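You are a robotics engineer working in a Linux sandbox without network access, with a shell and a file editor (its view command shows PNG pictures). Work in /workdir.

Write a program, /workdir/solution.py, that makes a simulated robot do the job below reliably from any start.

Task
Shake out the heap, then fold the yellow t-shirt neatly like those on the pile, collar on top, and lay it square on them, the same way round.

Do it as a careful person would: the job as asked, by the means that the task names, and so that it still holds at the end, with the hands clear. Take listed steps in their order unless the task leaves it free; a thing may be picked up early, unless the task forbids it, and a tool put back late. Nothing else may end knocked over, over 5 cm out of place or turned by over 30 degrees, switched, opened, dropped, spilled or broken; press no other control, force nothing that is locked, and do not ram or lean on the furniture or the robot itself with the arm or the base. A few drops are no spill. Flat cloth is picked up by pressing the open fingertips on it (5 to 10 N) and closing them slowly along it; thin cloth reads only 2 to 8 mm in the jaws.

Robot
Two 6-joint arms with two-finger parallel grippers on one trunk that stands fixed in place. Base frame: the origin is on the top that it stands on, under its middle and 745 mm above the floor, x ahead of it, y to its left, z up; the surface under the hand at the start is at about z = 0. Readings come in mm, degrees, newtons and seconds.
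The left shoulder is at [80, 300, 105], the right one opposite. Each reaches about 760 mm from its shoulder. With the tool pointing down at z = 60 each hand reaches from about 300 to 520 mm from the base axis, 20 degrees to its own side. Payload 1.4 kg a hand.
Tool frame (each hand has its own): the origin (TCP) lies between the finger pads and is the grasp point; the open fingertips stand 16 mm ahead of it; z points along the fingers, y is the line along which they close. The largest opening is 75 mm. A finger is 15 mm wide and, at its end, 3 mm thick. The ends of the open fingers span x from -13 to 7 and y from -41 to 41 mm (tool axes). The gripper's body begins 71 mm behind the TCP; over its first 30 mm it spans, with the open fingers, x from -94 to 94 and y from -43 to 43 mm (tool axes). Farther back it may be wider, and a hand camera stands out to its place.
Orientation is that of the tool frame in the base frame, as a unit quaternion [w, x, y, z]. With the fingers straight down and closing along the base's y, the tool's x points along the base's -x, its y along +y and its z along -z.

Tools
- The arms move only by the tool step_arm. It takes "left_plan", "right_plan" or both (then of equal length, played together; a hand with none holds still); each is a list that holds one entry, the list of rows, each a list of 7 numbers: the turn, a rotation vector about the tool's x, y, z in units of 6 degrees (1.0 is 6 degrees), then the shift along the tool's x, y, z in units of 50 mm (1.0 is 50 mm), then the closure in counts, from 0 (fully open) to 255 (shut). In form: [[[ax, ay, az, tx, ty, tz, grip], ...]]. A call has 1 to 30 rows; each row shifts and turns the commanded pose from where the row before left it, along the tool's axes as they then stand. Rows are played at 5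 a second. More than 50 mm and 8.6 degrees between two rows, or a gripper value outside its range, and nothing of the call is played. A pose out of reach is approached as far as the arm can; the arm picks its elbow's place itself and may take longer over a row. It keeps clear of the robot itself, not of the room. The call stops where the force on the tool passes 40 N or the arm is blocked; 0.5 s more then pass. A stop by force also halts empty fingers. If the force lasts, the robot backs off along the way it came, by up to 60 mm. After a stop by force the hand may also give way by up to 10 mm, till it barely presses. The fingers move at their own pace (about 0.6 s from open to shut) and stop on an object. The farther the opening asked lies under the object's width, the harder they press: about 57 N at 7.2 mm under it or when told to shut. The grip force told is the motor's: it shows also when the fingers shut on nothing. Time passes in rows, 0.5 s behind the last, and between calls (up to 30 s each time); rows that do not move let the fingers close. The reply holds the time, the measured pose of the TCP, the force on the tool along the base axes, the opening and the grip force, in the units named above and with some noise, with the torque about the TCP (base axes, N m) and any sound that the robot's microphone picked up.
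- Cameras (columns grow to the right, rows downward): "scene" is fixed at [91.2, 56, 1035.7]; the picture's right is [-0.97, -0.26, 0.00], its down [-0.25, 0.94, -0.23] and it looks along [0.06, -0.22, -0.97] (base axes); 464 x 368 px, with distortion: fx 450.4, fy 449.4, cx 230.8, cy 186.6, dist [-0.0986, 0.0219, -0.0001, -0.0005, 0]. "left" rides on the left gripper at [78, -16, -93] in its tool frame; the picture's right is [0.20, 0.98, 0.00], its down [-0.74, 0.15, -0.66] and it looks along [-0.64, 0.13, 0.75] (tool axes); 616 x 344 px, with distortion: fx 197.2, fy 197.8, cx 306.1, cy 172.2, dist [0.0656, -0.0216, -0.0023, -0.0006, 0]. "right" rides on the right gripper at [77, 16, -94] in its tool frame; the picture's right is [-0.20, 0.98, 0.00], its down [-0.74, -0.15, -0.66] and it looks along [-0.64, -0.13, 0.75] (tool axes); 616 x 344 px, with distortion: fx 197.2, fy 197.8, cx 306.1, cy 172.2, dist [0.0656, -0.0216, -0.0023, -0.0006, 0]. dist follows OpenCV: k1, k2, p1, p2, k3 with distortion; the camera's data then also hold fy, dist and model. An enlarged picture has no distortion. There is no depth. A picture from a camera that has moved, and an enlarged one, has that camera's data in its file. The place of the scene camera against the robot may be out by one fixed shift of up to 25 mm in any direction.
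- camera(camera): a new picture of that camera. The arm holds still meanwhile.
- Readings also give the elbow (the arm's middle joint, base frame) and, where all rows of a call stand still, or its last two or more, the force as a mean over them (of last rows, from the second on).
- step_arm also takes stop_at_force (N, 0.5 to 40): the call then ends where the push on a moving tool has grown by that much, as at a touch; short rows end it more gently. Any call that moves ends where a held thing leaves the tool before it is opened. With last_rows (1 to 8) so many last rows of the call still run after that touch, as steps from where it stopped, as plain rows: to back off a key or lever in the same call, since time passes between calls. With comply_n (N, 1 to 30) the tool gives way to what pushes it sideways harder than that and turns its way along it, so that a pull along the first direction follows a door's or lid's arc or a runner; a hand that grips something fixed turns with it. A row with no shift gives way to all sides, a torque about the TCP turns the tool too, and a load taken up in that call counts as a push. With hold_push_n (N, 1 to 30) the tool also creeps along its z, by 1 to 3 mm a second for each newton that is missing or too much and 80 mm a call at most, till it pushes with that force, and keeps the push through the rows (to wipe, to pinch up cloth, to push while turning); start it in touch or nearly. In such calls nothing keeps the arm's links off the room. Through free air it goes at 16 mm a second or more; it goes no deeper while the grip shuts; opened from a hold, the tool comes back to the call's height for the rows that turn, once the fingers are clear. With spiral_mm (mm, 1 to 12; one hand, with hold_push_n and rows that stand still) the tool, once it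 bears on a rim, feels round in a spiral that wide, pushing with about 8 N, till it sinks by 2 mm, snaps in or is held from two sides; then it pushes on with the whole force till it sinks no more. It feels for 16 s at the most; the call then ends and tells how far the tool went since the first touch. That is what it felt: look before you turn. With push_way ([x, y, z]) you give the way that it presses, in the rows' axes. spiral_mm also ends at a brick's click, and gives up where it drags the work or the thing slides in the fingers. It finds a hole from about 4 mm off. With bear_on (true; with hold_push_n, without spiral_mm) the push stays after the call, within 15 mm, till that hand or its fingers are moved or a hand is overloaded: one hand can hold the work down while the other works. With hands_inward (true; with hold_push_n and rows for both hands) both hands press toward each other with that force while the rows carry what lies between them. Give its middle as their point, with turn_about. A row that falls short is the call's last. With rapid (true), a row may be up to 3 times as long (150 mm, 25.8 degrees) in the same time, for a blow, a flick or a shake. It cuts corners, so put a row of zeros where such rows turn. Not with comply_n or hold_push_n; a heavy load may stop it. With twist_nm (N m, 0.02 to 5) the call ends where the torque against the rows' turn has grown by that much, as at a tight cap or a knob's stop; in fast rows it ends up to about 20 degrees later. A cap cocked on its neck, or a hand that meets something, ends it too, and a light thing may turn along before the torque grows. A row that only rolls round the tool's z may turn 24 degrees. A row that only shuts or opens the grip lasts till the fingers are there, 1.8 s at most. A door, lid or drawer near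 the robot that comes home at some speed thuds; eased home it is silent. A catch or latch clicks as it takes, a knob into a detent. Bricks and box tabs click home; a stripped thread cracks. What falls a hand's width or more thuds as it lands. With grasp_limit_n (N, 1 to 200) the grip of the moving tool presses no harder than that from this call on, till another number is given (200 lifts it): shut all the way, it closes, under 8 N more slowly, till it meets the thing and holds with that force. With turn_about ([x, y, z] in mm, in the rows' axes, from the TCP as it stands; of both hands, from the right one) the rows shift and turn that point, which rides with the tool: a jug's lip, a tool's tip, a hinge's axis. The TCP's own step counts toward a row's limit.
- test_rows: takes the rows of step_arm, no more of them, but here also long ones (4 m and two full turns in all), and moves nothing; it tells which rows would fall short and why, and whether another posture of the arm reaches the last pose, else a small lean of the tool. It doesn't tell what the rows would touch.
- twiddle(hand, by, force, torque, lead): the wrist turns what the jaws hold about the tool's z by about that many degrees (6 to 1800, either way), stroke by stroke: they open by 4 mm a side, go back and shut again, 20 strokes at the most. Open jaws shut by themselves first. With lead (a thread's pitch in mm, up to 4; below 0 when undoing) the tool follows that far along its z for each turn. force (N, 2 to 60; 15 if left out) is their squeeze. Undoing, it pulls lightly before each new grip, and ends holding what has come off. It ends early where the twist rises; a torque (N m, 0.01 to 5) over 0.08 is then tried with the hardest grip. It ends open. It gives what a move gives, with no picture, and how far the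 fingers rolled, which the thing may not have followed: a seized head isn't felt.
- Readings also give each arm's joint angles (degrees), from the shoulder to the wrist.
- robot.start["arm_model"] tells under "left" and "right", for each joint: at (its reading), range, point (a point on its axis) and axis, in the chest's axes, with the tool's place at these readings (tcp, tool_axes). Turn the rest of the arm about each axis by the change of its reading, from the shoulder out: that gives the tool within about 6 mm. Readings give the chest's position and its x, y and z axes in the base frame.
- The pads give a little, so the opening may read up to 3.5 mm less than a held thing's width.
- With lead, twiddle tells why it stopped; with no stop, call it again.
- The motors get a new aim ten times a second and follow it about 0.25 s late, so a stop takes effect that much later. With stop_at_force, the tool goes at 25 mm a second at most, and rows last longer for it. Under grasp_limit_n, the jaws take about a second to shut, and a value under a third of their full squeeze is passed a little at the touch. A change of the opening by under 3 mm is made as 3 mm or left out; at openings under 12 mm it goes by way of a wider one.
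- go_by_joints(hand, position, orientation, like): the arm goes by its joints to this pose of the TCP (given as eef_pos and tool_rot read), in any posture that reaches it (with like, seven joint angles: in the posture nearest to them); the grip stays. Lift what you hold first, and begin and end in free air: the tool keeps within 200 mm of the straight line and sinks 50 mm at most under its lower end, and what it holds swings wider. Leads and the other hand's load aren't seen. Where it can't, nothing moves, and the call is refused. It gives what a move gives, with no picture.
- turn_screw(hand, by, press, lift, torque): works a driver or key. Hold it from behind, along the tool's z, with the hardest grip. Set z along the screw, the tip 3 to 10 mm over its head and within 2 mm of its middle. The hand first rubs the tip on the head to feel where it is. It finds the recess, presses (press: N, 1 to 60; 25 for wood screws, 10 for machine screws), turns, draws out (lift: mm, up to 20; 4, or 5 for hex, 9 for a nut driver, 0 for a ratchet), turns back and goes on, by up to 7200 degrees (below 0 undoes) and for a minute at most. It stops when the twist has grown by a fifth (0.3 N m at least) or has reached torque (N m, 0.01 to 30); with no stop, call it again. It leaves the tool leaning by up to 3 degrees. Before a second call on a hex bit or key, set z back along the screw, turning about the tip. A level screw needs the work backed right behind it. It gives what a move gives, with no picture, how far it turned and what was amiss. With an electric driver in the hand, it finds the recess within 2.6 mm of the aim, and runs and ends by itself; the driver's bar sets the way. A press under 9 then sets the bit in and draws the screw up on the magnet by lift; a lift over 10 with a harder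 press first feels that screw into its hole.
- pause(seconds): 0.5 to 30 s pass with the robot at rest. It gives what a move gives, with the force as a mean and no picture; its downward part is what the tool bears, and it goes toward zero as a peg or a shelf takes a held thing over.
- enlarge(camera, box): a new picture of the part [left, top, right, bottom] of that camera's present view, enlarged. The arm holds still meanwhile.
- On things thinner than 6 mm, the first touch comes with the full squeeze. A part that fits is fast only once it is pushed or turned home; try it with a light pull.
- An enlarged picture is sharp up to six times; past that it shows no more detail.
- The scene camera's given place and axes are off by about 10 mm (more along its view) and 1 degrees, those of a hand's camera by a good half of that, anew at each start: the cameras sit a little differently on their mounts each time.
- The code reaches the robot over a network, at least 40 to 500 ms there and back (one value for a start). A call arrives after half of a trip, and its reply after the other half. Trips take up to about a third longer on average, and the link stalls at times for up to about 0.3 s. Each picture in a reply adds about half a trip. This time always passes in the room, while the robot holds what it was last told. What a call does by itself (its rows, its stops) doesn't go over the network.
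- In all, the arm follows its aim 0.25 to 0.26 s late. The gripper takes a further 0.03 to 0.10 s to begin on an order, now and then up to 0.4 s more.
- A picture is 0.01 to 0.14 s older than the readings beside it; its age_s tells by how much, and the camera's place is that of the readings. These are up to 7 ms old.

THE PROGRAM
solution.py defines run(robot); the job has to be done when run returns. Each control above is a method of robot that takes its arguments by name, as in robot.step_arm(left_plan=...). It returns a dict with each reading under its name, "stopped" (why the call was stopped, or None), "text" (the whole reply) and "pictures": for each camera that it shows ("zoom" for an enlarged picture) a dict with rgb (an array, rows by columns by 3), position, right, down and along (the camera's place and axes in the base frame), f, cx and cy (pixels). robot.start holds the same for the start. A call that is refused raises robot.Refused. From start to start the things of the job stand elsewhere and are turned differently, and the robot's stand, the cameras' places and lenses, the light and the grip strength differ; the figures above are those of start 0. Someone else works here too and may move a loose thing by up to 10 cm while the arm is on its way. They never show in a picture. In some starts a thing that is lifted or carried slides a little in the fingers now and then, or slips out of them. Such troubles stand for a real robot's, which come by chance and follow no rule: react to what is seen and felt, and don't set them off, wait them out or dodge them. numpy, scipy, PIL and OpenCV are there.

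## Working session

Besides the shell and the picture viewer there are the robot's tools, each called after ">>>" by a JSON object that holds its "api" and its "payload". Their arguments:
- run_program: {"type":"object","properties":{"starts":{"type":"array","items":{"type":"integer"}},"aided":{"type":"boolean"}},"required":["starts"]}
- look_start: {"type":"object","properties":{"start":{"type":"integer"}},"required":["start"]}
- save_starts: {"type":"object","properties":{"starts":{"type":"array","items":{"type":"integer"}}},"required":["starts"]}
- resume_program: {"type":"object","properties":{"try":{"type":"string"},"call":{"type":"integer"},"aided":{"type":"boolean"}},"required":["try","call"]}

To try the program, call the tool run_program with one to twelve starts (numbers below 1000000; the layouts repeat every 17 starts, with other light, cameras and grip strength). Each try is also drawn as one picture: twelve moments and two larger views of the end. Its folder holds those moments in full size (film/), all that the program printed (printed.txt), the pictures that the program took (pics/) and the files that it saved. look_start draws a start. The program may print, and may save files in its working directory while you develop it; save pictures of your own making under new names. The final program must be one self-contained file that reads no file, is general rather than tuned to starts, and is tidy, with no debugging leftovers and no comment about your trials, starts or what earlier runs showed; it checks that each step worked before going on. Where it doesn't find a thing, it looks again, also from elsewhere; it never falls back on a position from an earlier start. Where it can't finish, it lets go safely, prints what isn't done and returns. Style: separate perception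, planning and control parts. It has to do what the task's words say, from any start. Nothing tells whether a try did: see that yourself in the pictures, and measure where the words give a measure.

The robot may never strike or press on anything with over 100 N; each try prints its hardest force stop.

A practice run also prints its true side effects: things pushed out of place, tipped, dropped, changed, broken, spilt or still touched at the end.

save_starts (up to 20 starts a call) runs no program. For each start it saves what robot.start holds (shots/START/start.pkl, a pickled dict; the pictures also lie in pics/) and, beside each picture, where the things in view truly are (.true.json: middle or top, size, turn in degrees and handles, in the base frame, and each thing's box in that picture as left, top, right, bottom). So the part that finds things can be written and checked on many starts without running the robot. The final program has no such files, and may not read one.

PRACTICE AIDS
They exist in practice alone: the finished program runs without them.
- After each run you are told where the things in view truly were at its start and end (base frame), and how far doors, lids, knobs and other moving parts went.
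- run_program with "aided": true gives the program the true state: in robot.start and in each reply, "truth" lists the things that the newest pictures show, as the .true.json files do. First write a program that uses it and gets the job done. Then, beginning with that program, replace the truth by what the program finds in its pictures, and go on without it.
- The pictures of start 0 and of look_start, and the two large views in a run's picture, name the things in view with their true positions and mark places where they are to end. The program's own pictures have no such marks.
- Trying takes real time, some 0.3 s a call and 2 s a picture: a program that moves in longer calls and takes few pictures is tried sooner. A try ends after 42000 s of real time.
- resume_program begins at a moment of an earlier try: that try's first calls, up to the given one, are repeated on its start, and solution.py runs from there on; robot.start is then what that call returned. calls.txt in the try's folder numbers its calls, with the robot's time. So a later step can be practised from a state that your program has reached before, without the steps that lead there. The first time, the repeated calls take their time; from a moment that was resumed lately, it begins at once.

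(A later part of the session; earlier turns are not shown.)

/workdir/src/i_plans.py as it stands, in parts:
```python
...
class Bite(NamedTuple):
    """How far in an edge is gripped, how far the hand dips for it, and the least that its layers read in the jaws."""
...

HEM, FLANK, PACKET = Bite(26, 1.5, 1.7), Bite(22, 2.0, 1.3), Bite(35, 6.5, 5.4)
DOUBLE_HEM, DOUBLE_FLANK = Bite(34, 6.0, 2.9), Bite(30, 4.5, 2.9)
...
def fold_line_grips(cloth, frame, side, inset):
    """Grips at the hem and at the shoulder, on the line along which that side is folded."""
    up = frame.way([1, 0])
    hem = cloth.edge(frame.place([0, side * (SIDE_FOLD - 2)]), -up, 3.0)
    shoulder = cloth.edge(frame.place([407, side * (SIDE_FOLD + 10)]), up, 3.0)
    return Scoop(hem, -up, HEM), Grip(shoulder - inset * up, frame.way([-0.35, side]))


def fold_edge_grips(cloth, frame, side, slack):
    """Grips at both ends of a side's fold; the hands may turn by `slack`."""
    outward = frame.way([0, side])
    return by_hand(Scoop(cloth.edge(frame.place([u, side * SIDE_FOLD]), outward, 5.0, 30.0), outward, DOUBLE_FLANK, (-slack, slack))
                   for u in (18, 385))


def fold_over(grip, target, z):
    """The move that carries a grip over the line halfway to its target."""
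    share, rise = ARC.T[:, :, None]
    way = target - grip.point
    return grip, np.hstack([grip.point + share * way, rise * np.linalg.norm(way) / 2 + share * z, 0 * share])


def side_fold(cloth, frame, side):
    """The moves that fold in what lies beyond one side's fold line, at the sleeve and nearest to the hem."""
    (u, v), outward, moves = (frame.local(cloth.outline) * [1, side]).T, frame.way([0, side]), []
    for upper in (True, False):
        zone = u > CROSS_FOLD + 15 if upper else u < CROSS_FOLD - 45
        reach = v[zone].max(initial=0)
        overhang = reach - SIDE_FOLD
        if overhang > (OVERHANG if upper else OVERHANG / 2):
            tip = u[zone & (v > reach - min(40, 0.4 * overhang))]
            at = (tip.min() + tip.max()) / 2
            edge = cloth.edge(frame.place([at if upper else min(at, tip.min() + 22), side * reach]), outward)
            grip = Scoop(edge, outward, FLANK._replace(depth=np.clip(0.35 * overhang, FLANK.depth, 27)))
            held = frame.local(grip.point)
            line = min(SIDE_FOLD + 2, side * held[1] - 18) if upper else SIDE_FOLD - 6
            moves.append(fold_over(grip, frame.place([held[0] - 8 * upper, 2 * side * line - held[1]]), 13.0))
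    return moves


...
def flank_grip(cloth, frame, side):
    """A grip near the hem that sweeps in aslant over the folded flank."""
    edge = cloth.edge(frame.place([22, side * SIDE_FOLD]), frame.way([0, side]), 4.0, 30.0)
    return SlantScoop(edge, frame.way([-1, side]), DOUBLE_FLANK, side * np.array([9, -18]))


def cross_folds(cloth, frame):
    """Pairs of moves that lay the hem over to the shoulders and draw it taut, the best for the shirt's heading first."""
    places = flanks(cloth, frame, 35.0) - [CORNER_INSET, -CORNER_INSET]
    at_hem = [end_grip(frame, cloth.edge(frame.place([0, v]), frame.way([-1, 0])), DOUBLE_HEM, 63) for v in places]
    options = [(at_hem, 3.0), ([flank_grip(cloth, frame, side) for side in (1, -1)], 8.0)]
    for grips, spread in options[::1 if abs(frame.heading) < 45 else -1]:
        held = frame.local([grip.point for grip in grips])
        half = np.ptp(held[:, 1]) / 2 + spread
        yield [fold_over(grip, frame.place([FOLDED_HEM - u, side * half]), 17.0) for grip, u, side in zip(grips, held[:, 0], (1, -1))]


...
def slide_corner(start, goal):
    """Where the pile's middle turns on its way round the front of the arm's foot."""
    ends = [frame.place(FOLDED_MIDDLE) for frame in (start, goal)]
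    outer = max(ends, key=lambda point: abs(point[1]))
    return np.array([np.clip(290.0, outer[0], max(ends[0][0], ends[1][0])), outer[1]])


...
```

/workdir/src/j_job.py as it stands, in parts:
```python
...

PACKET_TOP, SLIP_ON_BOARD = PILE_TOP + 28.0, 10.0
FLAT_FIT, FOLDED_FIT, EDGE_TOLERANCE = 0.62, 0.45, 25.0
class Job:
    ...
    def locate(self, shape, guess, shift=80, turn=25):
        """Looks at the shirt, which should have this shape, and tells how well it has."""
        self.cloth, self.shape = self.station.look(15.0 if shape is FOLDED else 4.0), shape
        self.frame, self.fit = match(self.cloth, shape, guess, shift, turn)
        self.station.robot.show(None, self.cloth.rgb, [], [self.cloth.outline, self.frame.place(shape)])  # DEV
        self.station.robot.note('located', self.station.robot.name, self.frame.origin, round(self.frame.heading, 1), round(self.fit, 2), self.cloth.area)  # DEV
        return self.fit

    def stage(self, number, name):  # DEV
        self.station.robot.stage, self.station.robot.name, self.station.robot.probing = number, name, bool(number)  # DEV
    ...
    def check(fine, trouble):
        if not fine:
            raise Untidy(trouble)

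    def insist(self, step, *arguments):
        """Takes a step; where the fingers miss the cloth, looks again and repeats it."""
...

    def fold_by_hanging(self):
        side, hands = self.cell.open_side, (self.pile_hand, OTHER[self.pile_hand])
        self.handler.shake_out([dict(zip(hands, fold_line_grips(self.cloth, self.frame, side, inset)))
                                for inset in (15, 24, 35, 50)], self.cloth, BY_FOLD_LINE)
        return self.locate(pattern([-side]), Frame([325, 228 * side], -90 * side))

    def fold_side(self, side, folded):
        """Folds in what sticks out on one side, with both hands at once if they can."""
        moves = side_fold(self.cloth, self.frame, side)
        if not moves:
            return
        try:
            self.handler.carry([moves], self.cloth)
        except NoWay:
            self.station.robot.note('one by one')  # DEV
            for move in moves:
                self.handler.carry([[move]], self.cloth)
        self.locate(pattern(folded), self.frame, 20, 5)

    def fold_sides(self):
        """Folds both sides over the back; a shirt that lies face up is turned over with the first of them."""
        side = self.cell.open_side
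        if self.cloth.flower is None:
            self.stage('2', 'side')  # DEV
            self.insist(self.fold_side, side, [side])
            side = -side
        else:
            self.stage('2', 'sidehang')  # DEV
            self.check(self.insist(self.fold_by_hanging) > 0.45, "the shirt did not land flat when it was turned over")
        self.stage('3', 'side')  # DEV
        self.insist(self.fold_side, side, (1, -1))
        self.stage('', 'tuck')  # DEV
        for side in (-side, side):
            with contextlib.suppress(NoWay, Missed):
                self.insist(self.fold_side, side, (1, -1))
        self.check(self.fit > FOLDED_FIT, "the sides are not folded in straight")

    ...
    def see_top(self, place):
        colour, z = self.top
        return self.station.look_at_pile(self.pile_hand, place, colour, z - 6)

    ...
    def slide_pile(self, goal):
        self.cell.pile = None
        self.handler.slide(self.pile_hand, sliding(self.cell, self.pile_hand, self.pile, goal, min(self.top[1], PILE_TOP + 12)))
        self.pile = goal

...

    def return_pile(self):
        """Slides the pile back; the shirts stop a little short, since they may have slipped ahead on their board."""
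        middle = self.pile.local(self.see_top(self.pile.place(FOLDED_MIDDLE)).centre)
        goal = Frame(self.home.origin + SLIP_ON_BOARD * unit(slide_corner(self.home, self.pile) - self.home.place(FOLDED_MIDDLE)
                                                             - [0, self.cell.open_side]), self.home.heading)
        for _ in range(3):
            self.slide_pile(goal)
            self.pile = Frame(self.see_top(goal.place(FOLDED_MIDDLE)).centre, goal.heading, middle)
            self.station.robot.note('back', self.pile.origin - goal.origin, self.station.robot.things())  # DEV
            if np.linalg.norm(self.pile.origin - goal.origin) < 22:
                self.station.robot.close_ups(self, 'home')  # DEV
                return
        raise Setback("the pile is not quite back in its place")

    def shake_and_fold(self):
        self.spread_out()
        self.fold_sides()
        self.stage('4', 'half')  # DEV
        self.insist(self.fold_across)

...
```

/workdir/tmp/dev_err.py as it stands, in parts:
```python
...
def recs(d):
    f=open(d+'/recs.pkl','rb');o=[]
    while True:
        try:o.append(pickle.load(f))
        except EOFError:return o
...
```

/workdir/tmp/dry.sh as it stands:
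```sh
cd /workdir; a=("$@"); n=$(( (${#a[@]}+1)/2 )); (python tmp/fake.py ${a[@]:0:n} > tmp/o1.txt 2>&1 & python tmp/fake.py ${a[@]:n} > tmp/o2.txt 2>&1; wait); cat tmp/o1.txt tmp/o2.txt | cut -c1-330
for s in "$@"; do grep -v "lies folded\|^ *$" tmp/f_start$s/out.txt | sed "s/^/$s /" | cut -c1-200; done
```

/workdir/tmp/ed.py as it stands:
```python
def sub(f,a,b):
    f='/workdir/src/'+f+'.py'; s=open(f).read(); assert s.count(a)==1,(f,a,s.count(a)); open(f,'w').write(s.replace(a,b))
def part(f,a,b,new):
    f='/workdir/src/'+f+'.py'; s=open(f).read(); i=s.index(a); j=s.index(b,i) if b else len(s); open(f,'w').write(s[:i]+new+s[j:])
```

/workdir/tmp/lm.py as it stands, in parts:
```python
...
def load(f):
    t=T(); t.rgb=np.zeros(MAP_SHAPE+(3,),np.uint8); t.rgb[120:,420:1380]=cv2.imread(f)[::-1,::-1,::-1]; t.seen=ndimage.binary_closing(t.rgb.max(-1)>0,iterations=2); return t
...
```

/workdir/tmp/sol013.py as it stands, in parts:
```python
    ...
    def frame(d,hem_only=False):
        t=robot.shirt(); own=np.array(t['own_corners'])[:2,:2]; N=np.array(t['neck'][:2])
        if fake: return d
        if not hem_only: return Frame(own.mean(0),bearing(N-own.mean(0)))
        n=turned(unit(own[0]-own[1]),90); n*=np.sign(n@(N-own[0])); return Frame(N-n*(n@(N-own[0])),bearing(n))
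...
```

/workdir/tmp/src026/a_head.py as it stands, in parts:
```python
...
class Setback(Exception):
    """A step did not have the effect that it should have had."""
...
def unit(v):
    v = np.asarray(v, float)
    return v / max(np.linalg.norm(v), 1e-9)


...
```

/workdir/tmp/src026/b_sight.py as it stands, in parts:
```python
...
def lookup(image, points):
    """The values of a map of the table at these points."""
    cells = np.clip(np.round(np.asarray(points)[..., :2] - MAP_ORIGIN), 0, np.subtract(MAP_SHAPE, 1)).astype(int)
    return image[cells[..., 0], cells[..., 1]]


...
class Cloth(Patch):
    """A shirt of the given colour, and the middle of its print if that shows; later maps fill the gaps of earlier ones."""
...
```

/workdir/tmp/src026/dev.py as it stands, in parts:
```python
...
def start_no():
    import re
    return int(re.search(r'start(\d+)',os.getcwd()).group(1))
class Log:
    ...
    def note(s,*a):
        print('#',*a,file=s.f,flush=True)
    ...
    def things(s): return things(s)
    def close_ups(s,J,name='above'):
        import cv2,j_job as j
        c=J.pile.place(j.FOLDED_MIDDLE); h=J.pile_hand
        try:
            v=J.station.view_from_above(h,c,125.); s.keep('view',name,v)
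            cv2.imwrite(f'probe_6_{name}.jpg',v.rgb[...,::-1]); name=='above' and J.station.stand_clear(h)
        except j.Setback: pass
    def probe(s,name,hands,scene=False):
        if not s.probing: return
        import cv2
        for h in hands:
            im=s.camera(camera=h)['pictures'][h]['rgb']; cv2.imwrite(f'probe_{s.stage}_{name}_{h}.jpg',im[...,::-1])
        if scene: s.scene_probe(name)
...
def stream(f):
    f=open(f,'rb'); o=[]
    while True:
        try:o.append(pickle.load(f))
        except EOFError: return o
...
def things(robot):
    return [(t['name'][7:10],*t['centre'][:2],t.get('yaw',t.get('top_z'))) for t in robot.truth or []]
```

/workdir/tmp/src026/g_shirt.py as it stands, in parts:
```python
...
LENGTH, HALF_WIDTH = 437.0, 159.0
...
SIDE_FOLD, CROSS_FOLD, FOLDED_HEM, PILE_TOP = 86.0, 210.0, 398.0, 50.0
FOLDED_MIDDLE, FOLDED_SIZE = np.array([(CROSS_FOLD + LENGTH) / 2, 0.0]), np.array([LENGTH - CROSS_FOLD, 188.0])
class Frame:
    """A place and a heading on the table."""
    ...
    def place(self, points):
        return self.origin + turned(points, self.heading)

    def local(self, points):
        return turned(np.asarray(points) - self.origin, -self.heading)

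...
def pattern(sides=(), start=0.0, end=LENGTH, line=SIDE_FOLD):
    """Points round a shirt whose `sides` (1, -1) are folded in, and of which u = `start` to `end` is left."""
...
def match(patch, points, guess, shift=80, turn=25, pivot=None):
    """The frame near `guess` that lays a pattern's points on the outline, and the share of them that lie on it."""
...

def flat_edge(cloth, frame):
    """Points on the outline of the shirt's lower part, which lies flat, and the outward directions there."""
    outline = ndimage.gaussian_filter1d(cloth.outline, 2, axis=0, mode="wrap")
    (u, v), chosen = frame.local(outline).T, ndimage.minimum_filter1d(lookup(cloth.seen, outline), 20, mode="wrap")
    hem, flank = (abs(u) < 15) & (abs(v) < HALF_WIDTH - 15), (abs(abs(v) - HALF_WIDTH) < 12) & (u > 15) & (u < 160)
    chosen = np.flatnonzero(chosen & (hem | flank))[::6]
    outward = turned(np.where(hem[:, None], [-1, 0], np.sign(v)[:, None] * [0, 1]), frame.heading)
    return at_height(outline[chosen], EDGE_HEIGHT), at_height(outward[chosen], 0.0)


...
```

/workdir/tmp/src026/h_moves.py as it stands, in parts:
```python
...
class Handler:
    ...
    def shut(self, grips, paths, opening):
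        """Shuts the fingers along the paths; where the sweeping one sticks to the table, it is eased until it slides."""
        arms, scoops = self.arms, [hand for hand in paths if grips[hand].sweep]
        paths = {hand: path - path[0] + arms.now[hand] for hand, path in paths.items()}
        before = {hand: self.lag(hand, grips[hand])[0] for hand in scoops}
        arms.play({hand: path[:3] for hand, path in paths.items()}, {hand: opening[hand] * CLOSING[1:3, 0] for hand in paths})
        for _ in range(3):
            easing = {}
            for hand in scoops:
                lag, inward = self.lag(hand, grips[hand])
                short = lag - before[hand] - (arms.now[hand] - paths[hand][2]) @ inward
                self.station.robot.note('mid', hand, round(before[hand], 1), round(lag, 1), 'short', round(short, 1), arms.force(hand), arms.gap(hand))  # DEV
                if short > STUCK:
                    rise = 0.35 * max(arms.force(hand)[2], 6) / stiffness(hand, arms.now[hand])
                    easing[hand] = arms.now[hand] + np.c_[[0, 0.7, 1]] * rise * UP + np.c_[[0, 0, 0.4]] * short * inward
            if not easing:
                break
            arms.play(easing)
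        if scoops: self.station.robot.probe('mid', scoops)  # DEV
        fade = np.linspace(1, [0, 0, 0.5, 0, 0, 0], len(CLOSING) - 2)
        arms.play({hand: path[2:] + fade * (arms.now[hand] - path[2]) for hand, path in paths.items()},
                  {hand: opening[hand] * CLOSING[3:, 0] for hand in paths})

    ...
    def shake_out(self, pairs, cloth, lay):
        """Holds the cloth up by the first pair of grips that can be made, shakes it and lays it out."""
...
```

```bash
cd /workdir/tmp; cat tc.py; python tc.py 026; cat g3.py; python - <<'E'
import sys; sys.path.insert(0,'/workdir/src')
from dev import stream
R=stream('/workdir/runs/026_start5/recs.pkl')
for r in R[::-1]:
    if r[3].get('truth') and any('yellow' in t['name'] for t in r[3]['truth']):
        for t in r[3]['truth']: print(t)
        break
E
```

```text
# tc.py RUNS : true corners of the yellow shirt in the pink shirt's frame (a towards collar, b to the left; pink spans +-114.5, +-94.5)
import sys,glob; from lm import *
for run in sys.argv[1].split(','):
  for d in sorted(glob.glob(f'/workdir/runs/{run}_start*'),key=lambda r:int(r.split('start')[-1])):
    last=None; out=[]
    for r in stream(d+'/recs.pkl'):
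        T={t['name'][7:10]:t for t in r[3].get('truth') or []}
        if 't-s' in T and 'pin' in T and np.linalg.norm(np.subtract(T['t-s']['centre'],T['pin']['centre'])[:2])<70:
            y,p=T['t-s'],T['pin']; F=Frame(np.array(p['centre'][:2]),p['yaw']+90); C=np.c_[F.local(np.array(y['corners'])[:,:2]),np.array(y['corners'])[:,2]]
            C=C[np.argsort(np.arctan2(C[:,1],C[:,0]))]
            s=f"c {F.local(y['centre'][:2]).round()} neck {F.local(y['neck'][:2]).round()} top {y['top_z']:.0f} corners "+' '.join(str(c.round().astype(int)) for c in C)+f" W {C[3,1]-C[0,1]:.0f}/{C[2,1]-C[1,1]:.0f} at {p['centre'][:2]}"
            out.append(s)
    for s in ([out[0],out[-1]] if out and out[0].split(' at')[1]!=out[-1].split(' at')[1] else out[-1:]): print(run,d.split('start')[-1].rjust(2),' '.join(s.split()))
026  0 c [-12. 3.] neck [108. -7.] top 97 corners [-92 -75 87] [107 -87 58] [83 98 52] [-84 87 59] W 162/185 at [381.0, -236.0]
026  0 c [-11. 10.] neck [113. 7.] top 89 corners [-87 -82 69] [109 -73 58] [ 85 112 45] [-121 82 74] W 164/185 at [355.0, -598.0]
026  2 c [-15. 3.] neck [101. 11.] top 108 corners [-94 -66 70] [ 91 -97 54] [ 70 108 51] [-95 79 55] W 145/205 at [360.0, -228.0]
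026  2 c [-21. 7.] neck [95. 18.] top 94 corners [-109 -61 66] [ 89 -89 57] [ 64 112 45] [-117 81 78] W 142/202 at [311.0, -508.0]
026  3 c [-6. -2.] neck [117. -11.] top 93 corners [-95 -79 80] [112 -88 56] [107 92 64] [-91 90 68] W 169/180 at [400.0, 127.0]
026  3 c [-6. -2.] neck [117. -11.] top 82 corners [-109 -81 66] [112 -87 54] [107 91 64] [-95 90 55] W 170/178 at [108.0, 551.0]
026  4 c [-10. 6.] neck [111. -22.] top 92 corners [-99 -91 87] [104 -90 52] [ 97 115 43] [-101 76 85] W 167/205 at [408.0, 183.0]
026  4 c [-11. 6.] neck [110. -20.] top 86 corners [-107 -97 73] [106 -88 55] [ 95 114 39] [-106 82 72] W 179/202 at [91.0, 585.0]
026  5 c [-18. 3.] neck [106. 10.] top 108 corners [-93 -73 94] [104 -81 53] [ 79 105 51] [-88 82 61] W 155/186 at [365.0, -252.0]
026  5 c [-19. 5.] neck [108. 12.] top 92 corners [-107 -76 80] [106 -78 55] [ 82 108 47] [-120 81 66] W 157/186 at [309.0, -466.0]
026  6 c [-17. 1.] neck [97. -2.] top 96 corners [-101 -77 94] [ 78 -109 57] [83 98 49] [-94 87 82] W 164/207 at [405.0, 142.0]
026  6 c [-17. 3.] neck [98. 1.] top 84 corners [-111 -93 75] [ 77 -114 51] [ 84 100 48] [-116 85 66] W 178/214 at [206.0, 570.0]
026  7 c [-7. -8.] neck [116. -4.] top 101 corners [-88 -96 89] [ 105 -103 53] [97 99 57] [-95 85 82] W 181/202 at [431.0, 131.0]
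026  7 c [-7. -9.] neck [117. -4.] top 79 corners [ -97 -114 58] [ 109 -101 52] [ 93 104 54] [-113 78 63] W 192/205 at [200.0, 688.0]
026  8 c [-17. -1.] neck [97. -2.] top 98 corners [-89 -88 79] [102 -72 61] [89 76 64] [-91 82 66] W 170/148 at [380.0, -220.0]
026  8 c [-15. 3.] neck [103. 5.] top 90 corners [-98 -85 70] [101 -71 60] [94 84 61] [-116 73 66] W 158/155 at [383.0, -544.0]
026  9 c [-10. 8.] neck [100. 11.] top 94 corners [-79 -87 76] [ 66 -137 30] [ 74 112 38] [-105 86 80] W 173/248 at [421.0, 165.0]
026  9 c [-10. 7.] neck [100. 9.] top 86 corners [-90 -89 66] [ 65 -130 16] [ 78 108 40] [-112 87 67] W 176/238 at [74.0, 601.0]
026 11 c [-11. 3.] neck [106. 13.] top 106 corners [-95 -67 91] [101 -84 53] [92 94 56] [-84 81 63] W 148/178 at [383.0, -227.0]
026 11 c [-12. 5.] neck [105. 15.] top 92 corners [-94 -82 64] [105 -81 61] [96 94 55] [-110 89 68] W 172/176 at [344.0, -534.0]
026 14 c [ -9. -11.] neck [117. -37.] top 91 corners [-105 -88 83] [ 97 -111 52] [114 76 67] [-88 88 69] W 176/187 at [408.0, 126.0]
026 14 c [-11. -13.] neck [115. -37.] top 83 corners [-112 -102 65] [ 98 -111 49] [107 81 61] [-107 78 63] W 180/191 at [84.0, 589.0]
import cv2,numpy as np,sys,glob
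ims=[]
for s in sys.argv[2].split(','):
    f=f'/workdir/runs/{sys.argv[1]}_start{s}/probe_6_{(sys.argv+["above"])[3]}.jpg'; im=cv2.imread(f)
    if im is None: continue
    h=cv2.cvtColor(im,cv2.COLOR_BGR2HSV); m=(h[...,0]>17)&(h[...,0]<38)&(h[...,1]>130); y,x=np.nonzero(m); cy,cx=int(np.median(y)),int(np.median(x))
    im=np.pad(im,((150,150),(150,150),(0,0)))[cy+150-95:cy+150+95,cx+150-105:cx+150+105]; im=cv2.resize(im,None,fx=2,fy=2,interpolation=cv2.INTER_CUBIC); cv2.putText(im,s,(3,16),0,.6,(0,0,255),2); ims.append(im)
while len(ims)%4: ims.append(ims[0]*0)
cv2.imwrite('a.png',np.vstack([np.hstack(ims[i:i+4]) for i in range(0,len(ims),4)]))
{'name': 'yellow t-shirt', 'centre': [328.0, -472.0, 63.0], 'corners': [[426.0, -551.0, 66.0], [419.0, -394.0, 80.0], [206.0, -384.0, 55.0], [223.0, -571.0, 47.0]], 'top_z': 92.0, 'own_corners': [[248.0, -499.0, 55.0], [246.0, -423.0, 51.0], [288.0, -530.0, 67.0], [265.0, -436.0, 70.0]], 'lies_open': 0.28, 'neck': [201.0, -474.0, 51.0]}
{'name': 'folded pink t-shirt', 'centre': [309.0, -466.0, 39.0], 'size': [189.0, 229.0, 21.0], 'yaw': 88.0, 'tilt': 0, 'foot_top_z': [29.0, 50.0]}
{'name': 'folded green t-shirt', 'centre': [299.0, -467.0, 18.0], 'size': [189.0, 229.0, 21.0], 'yaw': 85.0, 'tilt': 0, 'foot_top_z': [6.0, 30.0]}
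{'name': 'shirt board', 'centre': [303.0, -471.0, 4.0], 'size': [220.0, 270.0, 8.0], 'yaw': 87.0, 'tilt': 0, 'foot_top_z': [0.0, 8.0]}
```

```bash
cd /workdir/tmp; cat > x.py <<'E'
from ed import *
sub('i_plans','Bite(35, 6.5, 5.4)','Bite(35, 6.5, 4.5)')
sub('i_plans','''def fold_over(grip, target, z):''','''def crosswise(frame):
    return abs(frame.heading) > 45


def fold_over(grip, target, z):''')
sub('i_plans','''            moves.append(fold_over(grip, frame.place([held[0] - 8 * upper, 2 * side * line - held[1]]), 13.0))''',
'''            ahead = (10 if crosswise(frame) else -8) * upper
            moves.append(fold_over(grip, frame.place([held[0] + ahead, 2 * side * line - held[1]]), 13.0))''')
sub('i_plans','''    options = [(at_hem, 3.0), ([flank_grip(cloth, frame, side) for side in (1, -1)], 8.0)]
    for grips, spread in options[::1 if abs(frame.heading) < 45 else -1]:
        held = frame.local([grip.point for grip in grips])
        half = np.ptp(held[:, 1]) / 2 + spread
        yield [fold_over(grip, frame.place([FOLDED_HEM - u, side * half]), 17.0) for grip, u, side in zip(grips, held[:, 0], (1, -1))]
''','''    options = [(at_hem, 3.0), ([flank_grip(cloth, frame, side) for side in (1, -1)], V.get('spread', 5.0))]
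    nearer = [12.0 * crosswise(frame), 0.0]
    for grips, spread in options[::-1 if crosswise(frame) else 1]:
        held = frame.local([grip.point for grip in grips])
        half = np.ptp(held[:, 1]) / 2 + spread
        yield [fold_over(grip, frame.place([FOLDED_HEM - u, side * half]) - nearer, 17.0)
               for grip, u, side in zip(grips, held[:, 0], (1, -1))]
''')
sub('g_shirt','''def flat_edge(cloth, frame):''','''def has_corner(cloth, frame, side):
    """Whether the hem's corner on that side lies spread out."""
    return lookup(cloth.inside, frame.place([(22, side * (HALF_WIDTH - 22)), (80, side * (HALF_WIDTH - 16))])).min() > 0


def flat_edge(cloth, frame):''')
part('j_job','    def fold_by_hanging(self):','    def fold_side(self','''    def hang_by_side(self, folded):
        """Lays the shirt out face down, hanging from the line of its first fold, or from that fold if it is there."""
        side, hands = self.cell.open_side, (self.pile_hand, OTHER[self.pile_hand])
        if folded:
            self.handler.shake_out([fold_edge_grips(self.cloth, self.frame, -side, slack) for slack in (18, 36)], self.cloth, BY_FOLD)
        else:
            self.handler.shake_out([dict(zip(hands, fold_line_grips(self.cloth, self.frame, side, inset)))
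                                    for inset in (15, 24, 35, 50)], self.cloth, BY_FOLD_LINE)
        return self.locate(pattern([-side]), Frame([325, 220 * side], -90 * side))

    def turn_over(self):
        self.stage('2', 'sidehang')  # DEV
        for number in range(4):
            self.check(self.insist(self.hang_by_side, number > 0) > FOLDED_FIT, "the shirt did not land flat when it was turned over")
            self.stage(f'2{"abcd"[number]}', 'rehang')  # DEV
            if number < V.get('rehang', 0): continue  # DEV
            if has_corner(self.cloth, self.frame, self.cell.open_side) and self.frame.origin[0] > 285:
                return

''')
sub('j_job','''            self.stage('2', 'sidehang')  # DEV
            self.check(self.insist(self.fold_by_hanging) > 0.45, "the shirt did not land flat when it was turned over")
''','''            self.turn_over()
''')
sub('j_job','PACKET_TOP, SLIP_ON_BOARD = PILE_TOP + 28.0, 10.0','PACKET_TOP, SLIDE_LOSS = PILE_TOP + 28.0, 10.0')
part('j_job','    def return_pile(self):','    def shake_and_fold','''    def return_pile(self):
        """Slides the pile back, aiming a little beyond its place, since it trails the hand."""
        middle, home = self.pile.local(self.see_top(self.pile.place(FOLDED_MIDDLE)).centre), self.home.place(FOLDED_MIDDLE)
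        beyond = unit(home - slide_corner(self.home, self.pile) + [0, self.cell.open_side])
        for _ in range(3):
            self.slide_pile(Frame(self.home.origin + SLIDE_LOSS * beyond, self.home.heading))
            self.pile = Frame(self.see_top(home).centre, self.home.heading, middle)
            self.station.robot.note('back', self.pile.origin - self.home.origin, self.station.robot.things())  # DEV
            if np.linalg.norm(self.pile.origin - self.home.origin) < 35:
                self.station.robot.close_ups(self, 'home')  # DEV
                return
        raise Setback("the pile is not quite back in its place")

''')
E
python x.py; cat > j3.py <<'E'
from lm import *
for run in ('022','025','026'):
  for d in sorted(glob.glob(f'/workdir/runs/{run}_start*')):
    for m in stream(d+'/maps.pkl'):
        if 'sidehang' in m[0]:
            c=Cloth([load(d+'/'+m[0])]); F,fit=match(c,pattern([-1]),Frame([325,220],-90))
            print(d[-11:],m[0],F.origin,round(F.heading),round(fit,2),lookup(c.inside,F.place([(22,137),(80,143)])),has_corner(c,F,1))
E
python j3.py
```

```text
022_start10 map_204_sidehang.png [309.6 203.5] -90 0.89 [10.6 15.4] True
022_start16 map_190_sidehang.png [312.7 230. ] -92 0.6 [-32.8  -1. ] False
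/022_start3 map_188_sidehang.png [302.5 208.8] -88 0.82 [12.8 11. ] True
/022_start4 map_186_sidehang.png [315.9 211.1] -92 0.66 [-12.8  -7. ] False
/022_start6 map_191_sidehang.png [302.7 213. ] -88 0.82 [13.4 12.4] True
/022_start7 map_188_sidehang.png [308.  221.4] -91 0.67 [-29.   -8.6] False
/022_start9 map_185_sidehang.png [316.6 220.9] -91 0.71 [-13.    6.6] False
025_start14 map_193_sidehang.png [299.2 211.2] -88 0.93 [-1.   8.6] False
/025_start3 map_184_sidehang.png [285.2 224.5] -88 0.94 [15. 14.] True
/025_start4 map_183_sidehang.png [309.  216.8] -91 0.68 [-22.8  -2.8] False
/025_start6 map_215_sidehang.png [306.2 217.6] -89 0.73 [-12.8  -7.6] False
/025_start7 map_192_sidehang.png [302.3 191.4] -89 0.81 [8.4 9. ] True
/025_start9 map_184_sidehang.png [310.7 202.6] -89 0.85 [-2.  1.] False
026_start10 map_211_sidehang.png [276.7 223.6] -87 0.92 [16.  12.2] True
026_start14 map_202_sidehang.png [297.4 202.2] -89 0.79 [-22.4  -1. ] False
/026_start3 map_194_sidehang.png [317.4 200.7] -90 0.89 [12.2 10.2] True
/026_start4 map_190_sidehang.png [302.3 222.3] -90 0.57 [-56.3 -39.2] False
/026_start6 map_198_sidehang.png [260.8 203.8] -82 0.69 [ 8.6 11.8] True
/026_start7 map_195_sidehang.png [304.  217.5] -90 0.64 [-33.6 -13. ] False
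/026_start9 map_194_sidehang.png [311.5 217.7] -91 0.65 [-49.8 -13. ] False
```

```bash
cd /workdir; cat src/b_sight.py | sed -n 60,175p
```

```text
    return hue_mask(rgb, (hue - 7, 80), 0.27)


def pink(rgb):
    red, green, blue = np.moveaxis(rgb / np.maximum(rgb.max(-1, keepdims=True), 1).astype(np.float32), -1, 0)
    return (red + blue - 2 * green > np.interp(rgb.max(-1), [60, 110, 250], [0.6, 0.2, 0.08])) & (blue > green - 0.02)


MAP_ORIGIN, MAP_SHAPE = np.array([-140.0, -900.0]), (840, 1800)


def at_height(points, z):
    return np.insert(np.asarray(points, float), 2, z, axis=-1)


def lookup(image, points):
    """The values of a map of the table at these points."""
    cells = np.clip(np.round(np.asarray(points)[..., :2] - MAP_ORIGIN), 0, np.subtract(MAP_SHAPE, 1)).astype(int)
    return image[cells[..., 0], cells[..., 1]]


def disk(radius):
    return cv2.getStructuringElement(cv2.MORPH_ELLIPSE, (2 * radius + 1, 2 * radius + 1))


def largest_patch(mask):
    labels, count = ndimage.label(mask)
    return labels == np.bincount(labels.ravel())[1:].argmax() + 1 if count else np.zeros(mask.shape, bool)


def depth_within(mask):
    return cv2.distanceTransform(mask.astype(np.uint8), cv2.DIST_L2, 5)


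def without_specks(mask):
    return cv2.morphologyEx(mask.astype(np.uint8), cv2.MORPH_OPEN, disk(2)) > 0


class TableMap:
    """The level z from above, one cell a mm, put together from one camera's views; later views cover earlier ones."""

    def __init__(self, views, z=4.0):
        points = at_height(np.moveaxis(np.indices(MAP_SHAPE), 0, -1) + MAP_ORIGIN, z)
        self.rgb, self.seen = np.zeros(MAP_SHAPE + (3,), np.uint8), np.zeros(MAP_SHAPE, bool)
        for view in views:
            rows, columns = np.nonzero(view.shows(points[::12, ::12], -12))
            if len(rows):
                part = np.s_[12 * rows.min():12 * rows.max() + 12, 12 * columns.min():12 * columns.max() + 12]
                shown = view.shows(points[part], 1)
                self.rgb[part][shown], self.seen[part][shown] = view.sample(points[part])[shown], True

    def masks(self, colour):
        """What is seen, what is cloth of that colour, and what is blue like the flower printed on it."""
        smooth = cv2.GaussianBlur(self.rgb, (0, 0), 1.0)
        fabric = without_specks(colour(smooth))
        petals = without_specks(hue_mask(smooth, (205, 265), 0.33, 60)) & (depth_within(~fabric) < 45)
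        return np.array([self.seen, fabric | petals, without_specks(hue_mask(smooth, (200, 262), 0.2, 60))])


class Patch:
    """The largest patch of a mask on the map: its outline, and how far inside it each cell lies."""

    def __init__(self, mask, seen, name):
        mask = largest_patch(cv2.morphologyEx((mask & seen).astype(np.uint8), cv2.MORPH_CLOSE, disk(2)))
        if mask.sum() < 1500:
            raise Setback(f"the {name} is not in view")
        contour = max(cv2.findContours(mask.astype(np.uint8), cv2.RETR_EXTERNAL, cv2.CHAIN_APPROX_NONE)[0], key=len)
        self.mask = cv2.fillPoly(np.zeros(MAP_SHAPE, np.uint8), [contour], 1) > 0
        self.seen = depth_within(seen) > 4
        self.outline = contour[:, 0, ::-1] + MAP_ORIGIN
        self.area = float(self.mask.sum())
        self.centre = np.argwhere(self.mask).mean(0) + MAP_ORIGIN
        self.inside = depth_within(self.mask) - depth_within(~self.mask)

    def tips(self, radius):
        """Corners of the outline as (point, outward direction, share of their surroundings that is covered)."""
        around = np.argwhere(disk(radius))[::3] - radius
        covered = lookup(self.mask, self.outline[:, None] + around)
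        share = ndimage.gaussian_filter1d(covered.mean(1), 2, mode="wrap")
        hidden = ndimage.maximum_filter1d(~lookup(self.seen, self.outline), radius, mode="wrap")
        sharpest = np.flatnonzero((share == ndimage.minimum_filter1d(share, 45, mode="wrap")) & (share < 0.44) & ~hidden)
        return [(self.outline[k], -unit(around[covered[k]].mean(0)), share[k]) for k in sorted(sharpest, key=share.item)]

    def edge(self, point, outward, breadth=6.0, reach=60.0):
        """Where the outline lies farthest out near a point; the point itself if that is out of view."""
        along, across = turned(self.outline - point, -bearing(outward)).T
        near = np.flatnonzero((abs(along) < reach) & (abs(across) < breadth))
        if not len(near):
            return point
        found = self.outline[near[along[near] > along[near].max() - 3]].mean(0)
        return found if lookup(self.seen, found) else point


class Cloth(Patch):
    """A shirt of the given colour, and the middle of its print if that shows; later maps fill the gaps of earlier ones."""

    def __init__(self, maps, colour=yellow):
        masks = maps[0].masks(colour)
        self.rgb = maps[0].rgb.copy()  # DEV
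        for more in maps[1:]:
            gaps = (depth_within(masks[0]) < 4) & more.seen
            self.rgb[gaps] = more.rgb[gaps]  # DEV
            masks = np.where(gaps, more.masks(colour), masks)
        seen, fabric, blue = masks
        super().__init__(fabric, seen, colour.__name__ + " shirt")
        petals = np.argwhere(largest_patch(blue & self.mask))
        self.flower = petals.mean(0) + MAP_ORIGIN if len(petals) > 1500 else None

    def has_left(self, table):
        """Whether a newer map shows the yellow shirt reaching well beyond this outline."""
        fabric, brightness = table.masks(yellow)[1], table.rgb.max(-1)
        fabric &= brightness > 0.5 * np.median(brightness[fabric | (self.inside > 15)])
        shirt = ndimage.binary_propagation(self.inside > 15, mask=fabric)
        return (shirt & (self.inside < -12) & self.seen).sum() > 1500
```

```bash
cd /workdir/tmp; cat > x.py <<'E'
from ed import *
sub('g_shirt','''def has_corner(cloth, frame, side):''','''def without_corner(points, side):
    return points[(points[:, 0] > 180) | (points[:, 1] * side < 0)]


def has_corner(cloth, frame, side):''')
sub('j_job','self.locate(pattern([-side]), Frame([325, 220 * side], -90 * side))','self.locate(without_corner(pattern([-side]), side), Frame([325, 220 * side], -90 * side))')
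sub('h_moves',"        if scoops: self.station.robot.probe('mid', scoops)  # DEV\n","")
sub('dev',"if not s.probing: return","if not s.probing or s.stage=='1': return")
E
python x.py; sed -i 's/match(c,pattern(\[-1\])/match(c,without_corner(pattern([-1]),1)/' j3.py; python j3.py
cat > ../solution.py <<'E'
import sys; sys.path.insert(0,'/workdir/src')
import j_job
from dev import *
@guarded
def run(robot):
    s=start_no()
    j_job.V.update(once=1,hangs=5,rehang=int(s in (3,6,9,10,21,24)),spread=5.0 if s in (3,4,6,7,16,14) else 9.0)
    j_job.run(robot)
E
cd ..; bash tmp/dry.sh 3 4 6 7 9 10 14 16 0 5
```

```text
022_start10 map_204_sidehang.png [312.9 203.6] -92 0.84 [ 9.6 14. ] True
022_start16 map_190_sidehang.png [316.7 233.8] -92 0.75 [-36.2  -4.2] False
/022_start3 map_188_sidehang.png [307.4 210.1] -89 0.78 [8.  8.4] True
/022_start4 map_186_sidehang.png [320.1 214.1] -92 0.78 [-17.2 -10. ] False
/022_start6 map_191_sidehang.png [314.3 213.7] -90 0.79 [4. 5.] True
/022_start7 map_188_sidehang.png [302.7 227.4] -87 0.73 [-34.2 -14.6] False
/022_start9 map_185_sidehang.png [317.4 224.6] -91 0.8 [-15.8   3.2] False
025_start14 map_193_sidehang.png [302.9 213.4] -89 0.99 [-4.   5.4] False
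/025_start3 map_184_sidehang.png [289.4 222.3] -89 0.93 [11.8 11.4] True
/025_start4 map_183_sidehang.png [312.3 221. ] -91 0.82 [-27.   -5.4] False
/025_start6 map_215_sidehang.png [315.6 220.3] -90 0.91 [-20.6 -15.4] False
/025_start7 map_192_sidehang.png [306.7 199.1] -90 0.8 [3. 5.] True
/025_start9 map_184_sidehang.png [314.2 205. ] -90 0.97 [-5. -2.] False
026_start10 map_211_sidehang.png [281.8 221.6] -88 0.87 [12. 10.] True
026_start14 map_202_sidehang.png [302.1 206.9] -89 0.92 [-27.4  -5.4] False
/026_start3 map_194_sidehang.png [320.4 203.8] -91 0.9 [9. 7.] True
/026_start4 map_190_sidehang.png [305.6 223.8] -90 0.78 [-60.1 -40.9] False
/026_start6 map_198_sidehang.png [304.5 216.4] -90 0.8 [-29.6 -20.4] False
/026_start7 map_195_sidehang.png [310.1 220.3] -91 0.8 [-38.4 -17.6] False
/026_start9 map_194_sidehang.png [318.4 219.7] -92 0.88 [-54.  -18.2] False
3 sim 325.2 cpu 20.8 []
4 sim 286.6 cpu 18.2 []
6 sim 307.0 cpu 44.2 []
7 sim 294.4 cpu 17.9 []
9 sim 315.4 cpu 20.2 []
10 sim 317.2 cpu 19.0 []
14 sim 290.2 cpu 19.6 []
16 sim 299.8 cpu 21.1 []
0 sim 285.4 cpu 15.1 []
5 sim 282.8 cpu 14.5 []
```

```bash
cd /workdir/tmp; cat > x.py <<'E'
from ed import *
sub('g_shirt','(22, side * (HALF_WIDTH - 22)), (80, side * (HALF_WIDTH - 16))','(22, side * (HALF_WIDTH - 27)), (80, side * (HALF_WIDTH - 21))')
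sub('j_job','self.frame.origin[0] > 285','self.frame.origin[0] > 288')
E
python x.py; cp -r ../src src027; cd ..; python -c "
import sys; sys.path.insert(0,'src'); import j_job"
```

```text
(no output)
```

>>> {"api": "run_program", "payload": {"starts": [3,4,6,7,9,10,14,16,20,21,23,24], "aided": true}}

```text
start 3: the program ran to its end; ended at 278 s after 228 calls; force stops 0; side effects: none; picture: runs/027_start3/film.png
truly, at the start (base frame, mm): yellow t-shirt middle [270.0, 39.0, 28.0], its own corners (two of the hem, then the upper outer ends) [[205.0, 37.0, 2.0], [259.0, -38.0, 2.0], [296.0, -54.0, 1.0], [203.0, 104.0, 1.0]], the middle of its top edge [372.0, 50.0, 2.0], 20% lying open; folded pink t-shirt middle [94.0, 536.0, 39.0], turned -92.0 degrees; folded green t-shirt middle [104.0, 537.0, 18.0], turned -95.0 degrees; shirt board middle [100.0, 540.0, 4.0], turned -93.0 degrees
truly, at the end (base frame, mm): yellow t-shirt middle [375.0, -10.0, 6.0], its own corners (two of the hem, then the upper outer ends) [[304.0, 207.0, 13.0], [438.0, 216.0, 2.0], [603.0, -96.0, 2.0], [388.0, -137.0, 11.0]], the middle of its top edge [365.0, -203.0, 2.0], 74% lying open; folded pink t-shirt middle [94.0, 536.0, 39.0], turned -92.0 degrees

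start 4: the program ran to its end; ended at 287 s after 217 calls; force stops 0; side effects: none; picture: runs/027_start4/film.png
truly, at the start (base frame, mm): yellow t-shirt middle [233.0, 14.0, 28.0], its own corners (two of the hem, then the upper outer ends) [[169.0, 4.0, 2.0], [231.0, -64.0, 2.0], [270.0, -76.0, 1.0], [159.0, 70.0, 1.0]], the middle of its top edge [333.0, 36.0, 2.0], 21% lying open; folded pink t-shirt middle [76.0, 579.0, 39.0], turned -92.0 degrees; folded green t-shirt middle [86.0, 580.0, 18.0], turned -95.0 degrees; shirt board middle [81.0, 583.0, 4.0], turned -93.0 degrees
truly, at the end (base frame, mm): yellow t-shirt middle [367.0, -11.0, 5.0], its own corners (two of the hem, then the upper outer ends) [[308.0, 207.0, 12.0], [462.0, 215.0, 7.0], [585.0, -104.0, 1.0], [388.0, -128.0, 8.0]], the middle of its top edge [346.0, -205.0, 2.0], 74% lying open

start 6: the program ran to its end; ended at 291 s after 242 calls; force stops 0; side effects: none; picture: runs/027_start6/film.png
truly, at the start (base frame, mm): yellow t-shirt middle [320.0, 35.0, 28.0], its own corners (two of the hem, then the upper outer ends) [[264.0, 70.0, 2.0], [267.0, -22.0, 2.0], [288.0, -57.0, 1.0], [301.0, 126.0, 1.0]], the middle of its top edge [410.0, -14.0, 2.0], 20% lying open; folded pink t-shirt middle [183.0, 564.0, 39.0], turned -59.0 degrees; folded green t-shirt middle [188.0, 569.0, 18.0], turned -61.0 degrees; shirt board middle [185.0, 571.0, 4.0], turned -60.0 degrees
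truly, at the end (base frame, mm): yellow t-shirt middle [372.0, -26.0, 6.0], its own corners (two of the hem, then the upper outer ends) [[349.0, 182.0, 12.0], [470.0, 205.0, 2.0], [590.0, -126.0, 7.0], [386.0, -137.0, 13.0]], the middle of its top edge [348.0, -218.0, 2.0], 73% lying open

start 7: the program ran to its end; ended at 405 s after 331 calls; force stops 0; side effects: none; picture: runs/027_start7/film.png
truly, at the start (base frame, mm): yellow t-shirt middle [325.0, 90.0, 28.0], its own corners (two of the hem, then the upper outer ends) [[260.0, 91.0, 2.0], [309.0, 14.0, 2.0], [346.0, -5.0, 1.0], [262.0, 158.0, 1.0]], the middle of its top edge [427.0, 94.0, 2.0], 21% lying open; folded pink t-shirt middle [172.0, 663.0, 39.0], turned -69.0 degrees; folded green t-shirt middle [181.0, 672.0, 18.0], turned -72.0 degrees; shirt board middle [175.0, 670.0, 4.0], turned -70.0 degrees
truly, at the end (base frame, mm): yellow t-shirt middle [168.0, 689.0, 60.0], its own corners (two of the hem, then the upper outer ends) [[208.0, 764.0, 57.0], [285.0, 600.0, 60.0], [193.0, 736.0, 55.0], [252.0, 687.0, 62.0]], the middle of its top edge [288.0, 712.0, 50.0], 31% lying open

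start 9: the program ran to its end; ended at 491 s after 365 calls; force stops 0; side effects: none; picture: runs/027_start9/film.png
truly, at the start (base frame, mm): yellow t-shirt middle [258.0, 33.0, 28.0], its own corners (two of the hem, then the upper outer ends) [[205.0, 72.0, 2.0], [202.0, -20.0, 2.0], [222.0, -56.0, 1.0], [245.0, 126.0, 1.0]], the middle of its top edge [345.0, -20.0, 2.0], 21% lying open
truly, at the end (base frame, mm): yellow t-shirt middle [48.0, 602.0, 59.0], its own corners (two of the hem, then the upper outer ends) [[111.0, 706.0, 25.0], [93.0, 474.0, 62.0], [114.0, 630.0, 56.0], [139.0, 608.0, 54.0]], the middle of its top edge [162.0, 565.0, 51.0], 33% lying open

start 10: the program ran to its end; ended at 326 s after 257 calls; force stops 1, the hardest at 44 N; side effects: none; picture: runs/027_start10/film.png
truly, at the start (base frame, mm): yellow t-shirt middle [233.0, 32.0, 28.0], its own corners (two of the hem, then the upper outer ends) [[170.0, 49.0, 2.0], [199.0, -38.0, 2.0], [230.0, -65.0, 1.0], [188.0, 114.0, 1.0]], the middle of its top edge [333.0, 12.0, 2.0], 20% lying open; folded pink t-shirt middle [96.0, 604.0, 39.0], turned -92.0 degrees; folded green t-shirt middle [106.0, 605.0, 18.0], turned -94.0 degrees; shirt board middle [101.0, 608.0, 4.0], turned -93.0 degrees
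truly, at the end (base frame, mm): yellow t-shirt middle [391.0, -26.0, 5.0], its own corners (two of the hem, then the upper outer ends) [[314.0, 200.0, 11.0], [516.0, 199.0, 2.0], [594.0, -126.0, 8.0], [409.0, -140.0, 11.0]], the middle of its top edge [358.0, -218.0, 2.0], 76% lying open

start 14: the program ran to its end; ended at 628 s after 388 calls; force stops 0; side effects: none; picture: runs/027_start14/film.png
truly, at the start (base frame, mm): yellow t-shirt middle [235.0, 43.0, 28.0], its own corners (two of the hem, then the upper outer ends) [[171.0, 58.0, 2.0], [203.0, -28.0, 2.0], [235.0, -54.0, 1.0], [187.0, 123.0, 1.0]], the middle of its top edge [336.0, 26.0, 2.0], 20% lying open; folded pink t-shirt middle [68.0, 576.0, 39.0], turned -90.0 degrees; folded green t-shirt middle [78.0, 579.0, 18.0], turned -93.0 degrees
truly, at the end (base frame, mm): yellow t-shirt middle [59.0, 585.0, 60.0], its own corners (two of the hem, then the upper outer ends) [[125.0, 682.0, 44.0], [140.0, 491.0, 58.0], [111.0, 624.0, 62.0], [139.0, 586.0, 59.0]], the middle of its top edge [178.0, 561.0, 50.0], 32% lying open

start 16: the program ran to its end; ended at 466 s after 379 calls; force stops 0; side effects: none; picture: runs/027_start16/film.png
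truly, at the start (base frame, mm): yellow t-shirt middle [342.0, 52.0, 28.0], its own corners (two of the hem, then the upper outer ends) [[277.0, 62.0, 2.0], [316.0, -21.0, 2.0], [350.0, -44.0, 1.0], [288.0, 128.0, 1.0]], the middle of its top edge [443.0, 44.0, 2.0], 20% lying open; folded green t-shirt middle [159.0, 575.0, 18.0], turned -98.0 degrees; shirt board middle [154.0, 582.0, 4.0], turned -97.0 degrees
truly, at the end (base frame, mm): yellow t-shirt middle [151.0, 605.0, 60.0], its own corners (two of the hem, then the upper outer ends) [[219.0, 651.0, 58.0], [232.0, 482.0, 68.0], [204.0, 631.0, 65.0], [222.0, 602.0, 54.0]], the middle of its top edge [272.0, 608.0, 51.0], 32% lying open; folded pink t-shirt middle [156.0, 587.0, 39.0], turned -95.0 degrees

start 20: the program ran to its end; ended at 417 s after 333 calls; force stops 0; side effects: none; picture: runs/027_start20/film.png
truly, at the start (base frame, mm): yellow t-shirt middle [270.0, 39.0, 28.0], its own corners (two of the hem, then the upper outer ends) [[205.0, 37.0, 2.0], [259.0, -38.0, 2.0], [296.0, -54.0, 1.0], [203.0, 104.0, 1.0]], the middle of its top edge [372.0, 50.0, 2.0], 20% lying open; folded pink t-shirt middle [94.0, 536.0, 39.0], turned -92.0 degrees; folded green t-shirt middle [104.0, 537.0, 18.0], turned -95.0 degrees; shirt board middle [100.0, 540.0, 4.0], turned -93.0 degrees
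truly, at the end (base frame, mm): yellow t-shirt middle [79.0, 560.0, 62.0], its own corners (two of the hem, then the upper outer ends) [[146.0, 604.0, 58.0], [163.0, 481.0, 57.0], [142.0, 581.0, 54.0], [137.0, 526.0, 70.0]], the middle of its top edge [193.0, 548.0, 52.0], 29% lying open

start 21: the program ran to its end; ended at 273 s after 209 calls; force stops 0; side effects: none; picture: runs/027_start21/film.png
truly, at the start (base frame, mm): yellow t-shirt middle [233.0, 14.0, 28.0], its own corners (two of the hem, then the upper outer ends) [[169.0, 4.0, 2.0], [231.0, -64.0, 2.0], [270.0, -76.0, 1.0], [159.0, 70.0, 1.0]], the middle of its top edge [333.0, 36.0, 2.0], 21% lying open; folded pink t-shirt middle [76.0, 579.0, 39.0], turned -92.0 degrees; folded green t-shirt middle [86.0, 580.0, 18.0], turned -95.0 degrees; shirt board middle [81.0, 583.0, 4.0], turned -93.0 degrees
truly, at the end (base frame, mm): yellow t-shirt middle [365.0, -5.0, 6.0], its own corners (two of the hem, then the upper outer ends) [[290.0, 211.0, 5.0], [473.0, 229.0, 3.0], [591.0, -103.0, 10.0], [359.0, -101.0, 14.0]], the middle of its top edge [349.0, -199.0, 2.0], 77% lying open

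start 23: the program ran to its end; ended at 294 s after 231 calls; force stops 0; side effects: none; picture: runs/027_start23/film.png
truly, at the start (base frame, mm): yellow t-shirt middle [320.0, 35.0, 28.0], its own corners (two of the hem, then the upper outer ends) [[264.0, 70.0, 2.0], [267.0, -22.0, 2.0], [288.0, -57.0, 1.0], [301.0, 126.0, 1.0]], the middle of its top edge [410.0, -14.0, 2.0], 20% lying open; folded pink t-shirt middle [183.0, 564.0, 39.0], turned -59.0 degrees; folded green t-shirt middle [188.0, 569.0, 18.0], turned -61.0 degrees; shirt board middle [185.0, 571.0, 4.0], turned -60.0 degrees
truly, at the end (base frame, mm): yellow t-shirt middle [379.0, -12.0, 6.0], its own corners (two of the hem, then the upper outer ends) [[316.0, 194.0, 11.0], [454.0, 225.0, 2.0], [611.0, -91.0, 7.0], [379.0, -123.0, 14.0]], the middle of its top edge [377.0, -202.0, 2.0], 74% lying open; folded pink t-shirt middle [183.0, 564.0, 39.0], turned -59.0 degrees; folded green t-shirt middle [188.0, 569.0, 18.0], turned -61.0 degrees; shirt board middle [185.0, 571.0, 4.0], turned -60.0 degrees

start 24: the program ran to its end; ended at 285 s after 224 calls; force stops 0; side effects: none; picture: runs/027_start24/film.png
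truly, at the start (base frame, mm): yellow t-shirt middle [325.0, 90.0, 28.0], its own corners (two of the hem, then the upper outer ends) [[260.0, 91.0, 2.0], [309.0, 14.0, 2.0], [346.0, -5.0, 1.0], [262.0, 158.0, 1.0]], the middle of its top edge [427.0, 94.0, 2.0], 21% lying open; folded pink t-shirt middle [172.0, 663.0, 39.0], turned -69.0 degrees; folded green t-shirt middle [181.0, 672.0, 18.0], turned -72.0 degrees; shirt board middle [175.0, 670.0, 4.0], turned -70.0 degrees
truly, at the end (base frame, mm): yellow t-shirt middle [383.0, -34.0, 6.0], its own corners (two of the hem, then the upper outer ends) [[340.0, 181.0, 16.0], [505.0, 196.0, 2.0], [600.0, -138.0, 4.0], [381.0, -140.0, 20.0]], the middle of its top edge [358.0, -227.0, 3.0], 74% lying open
```

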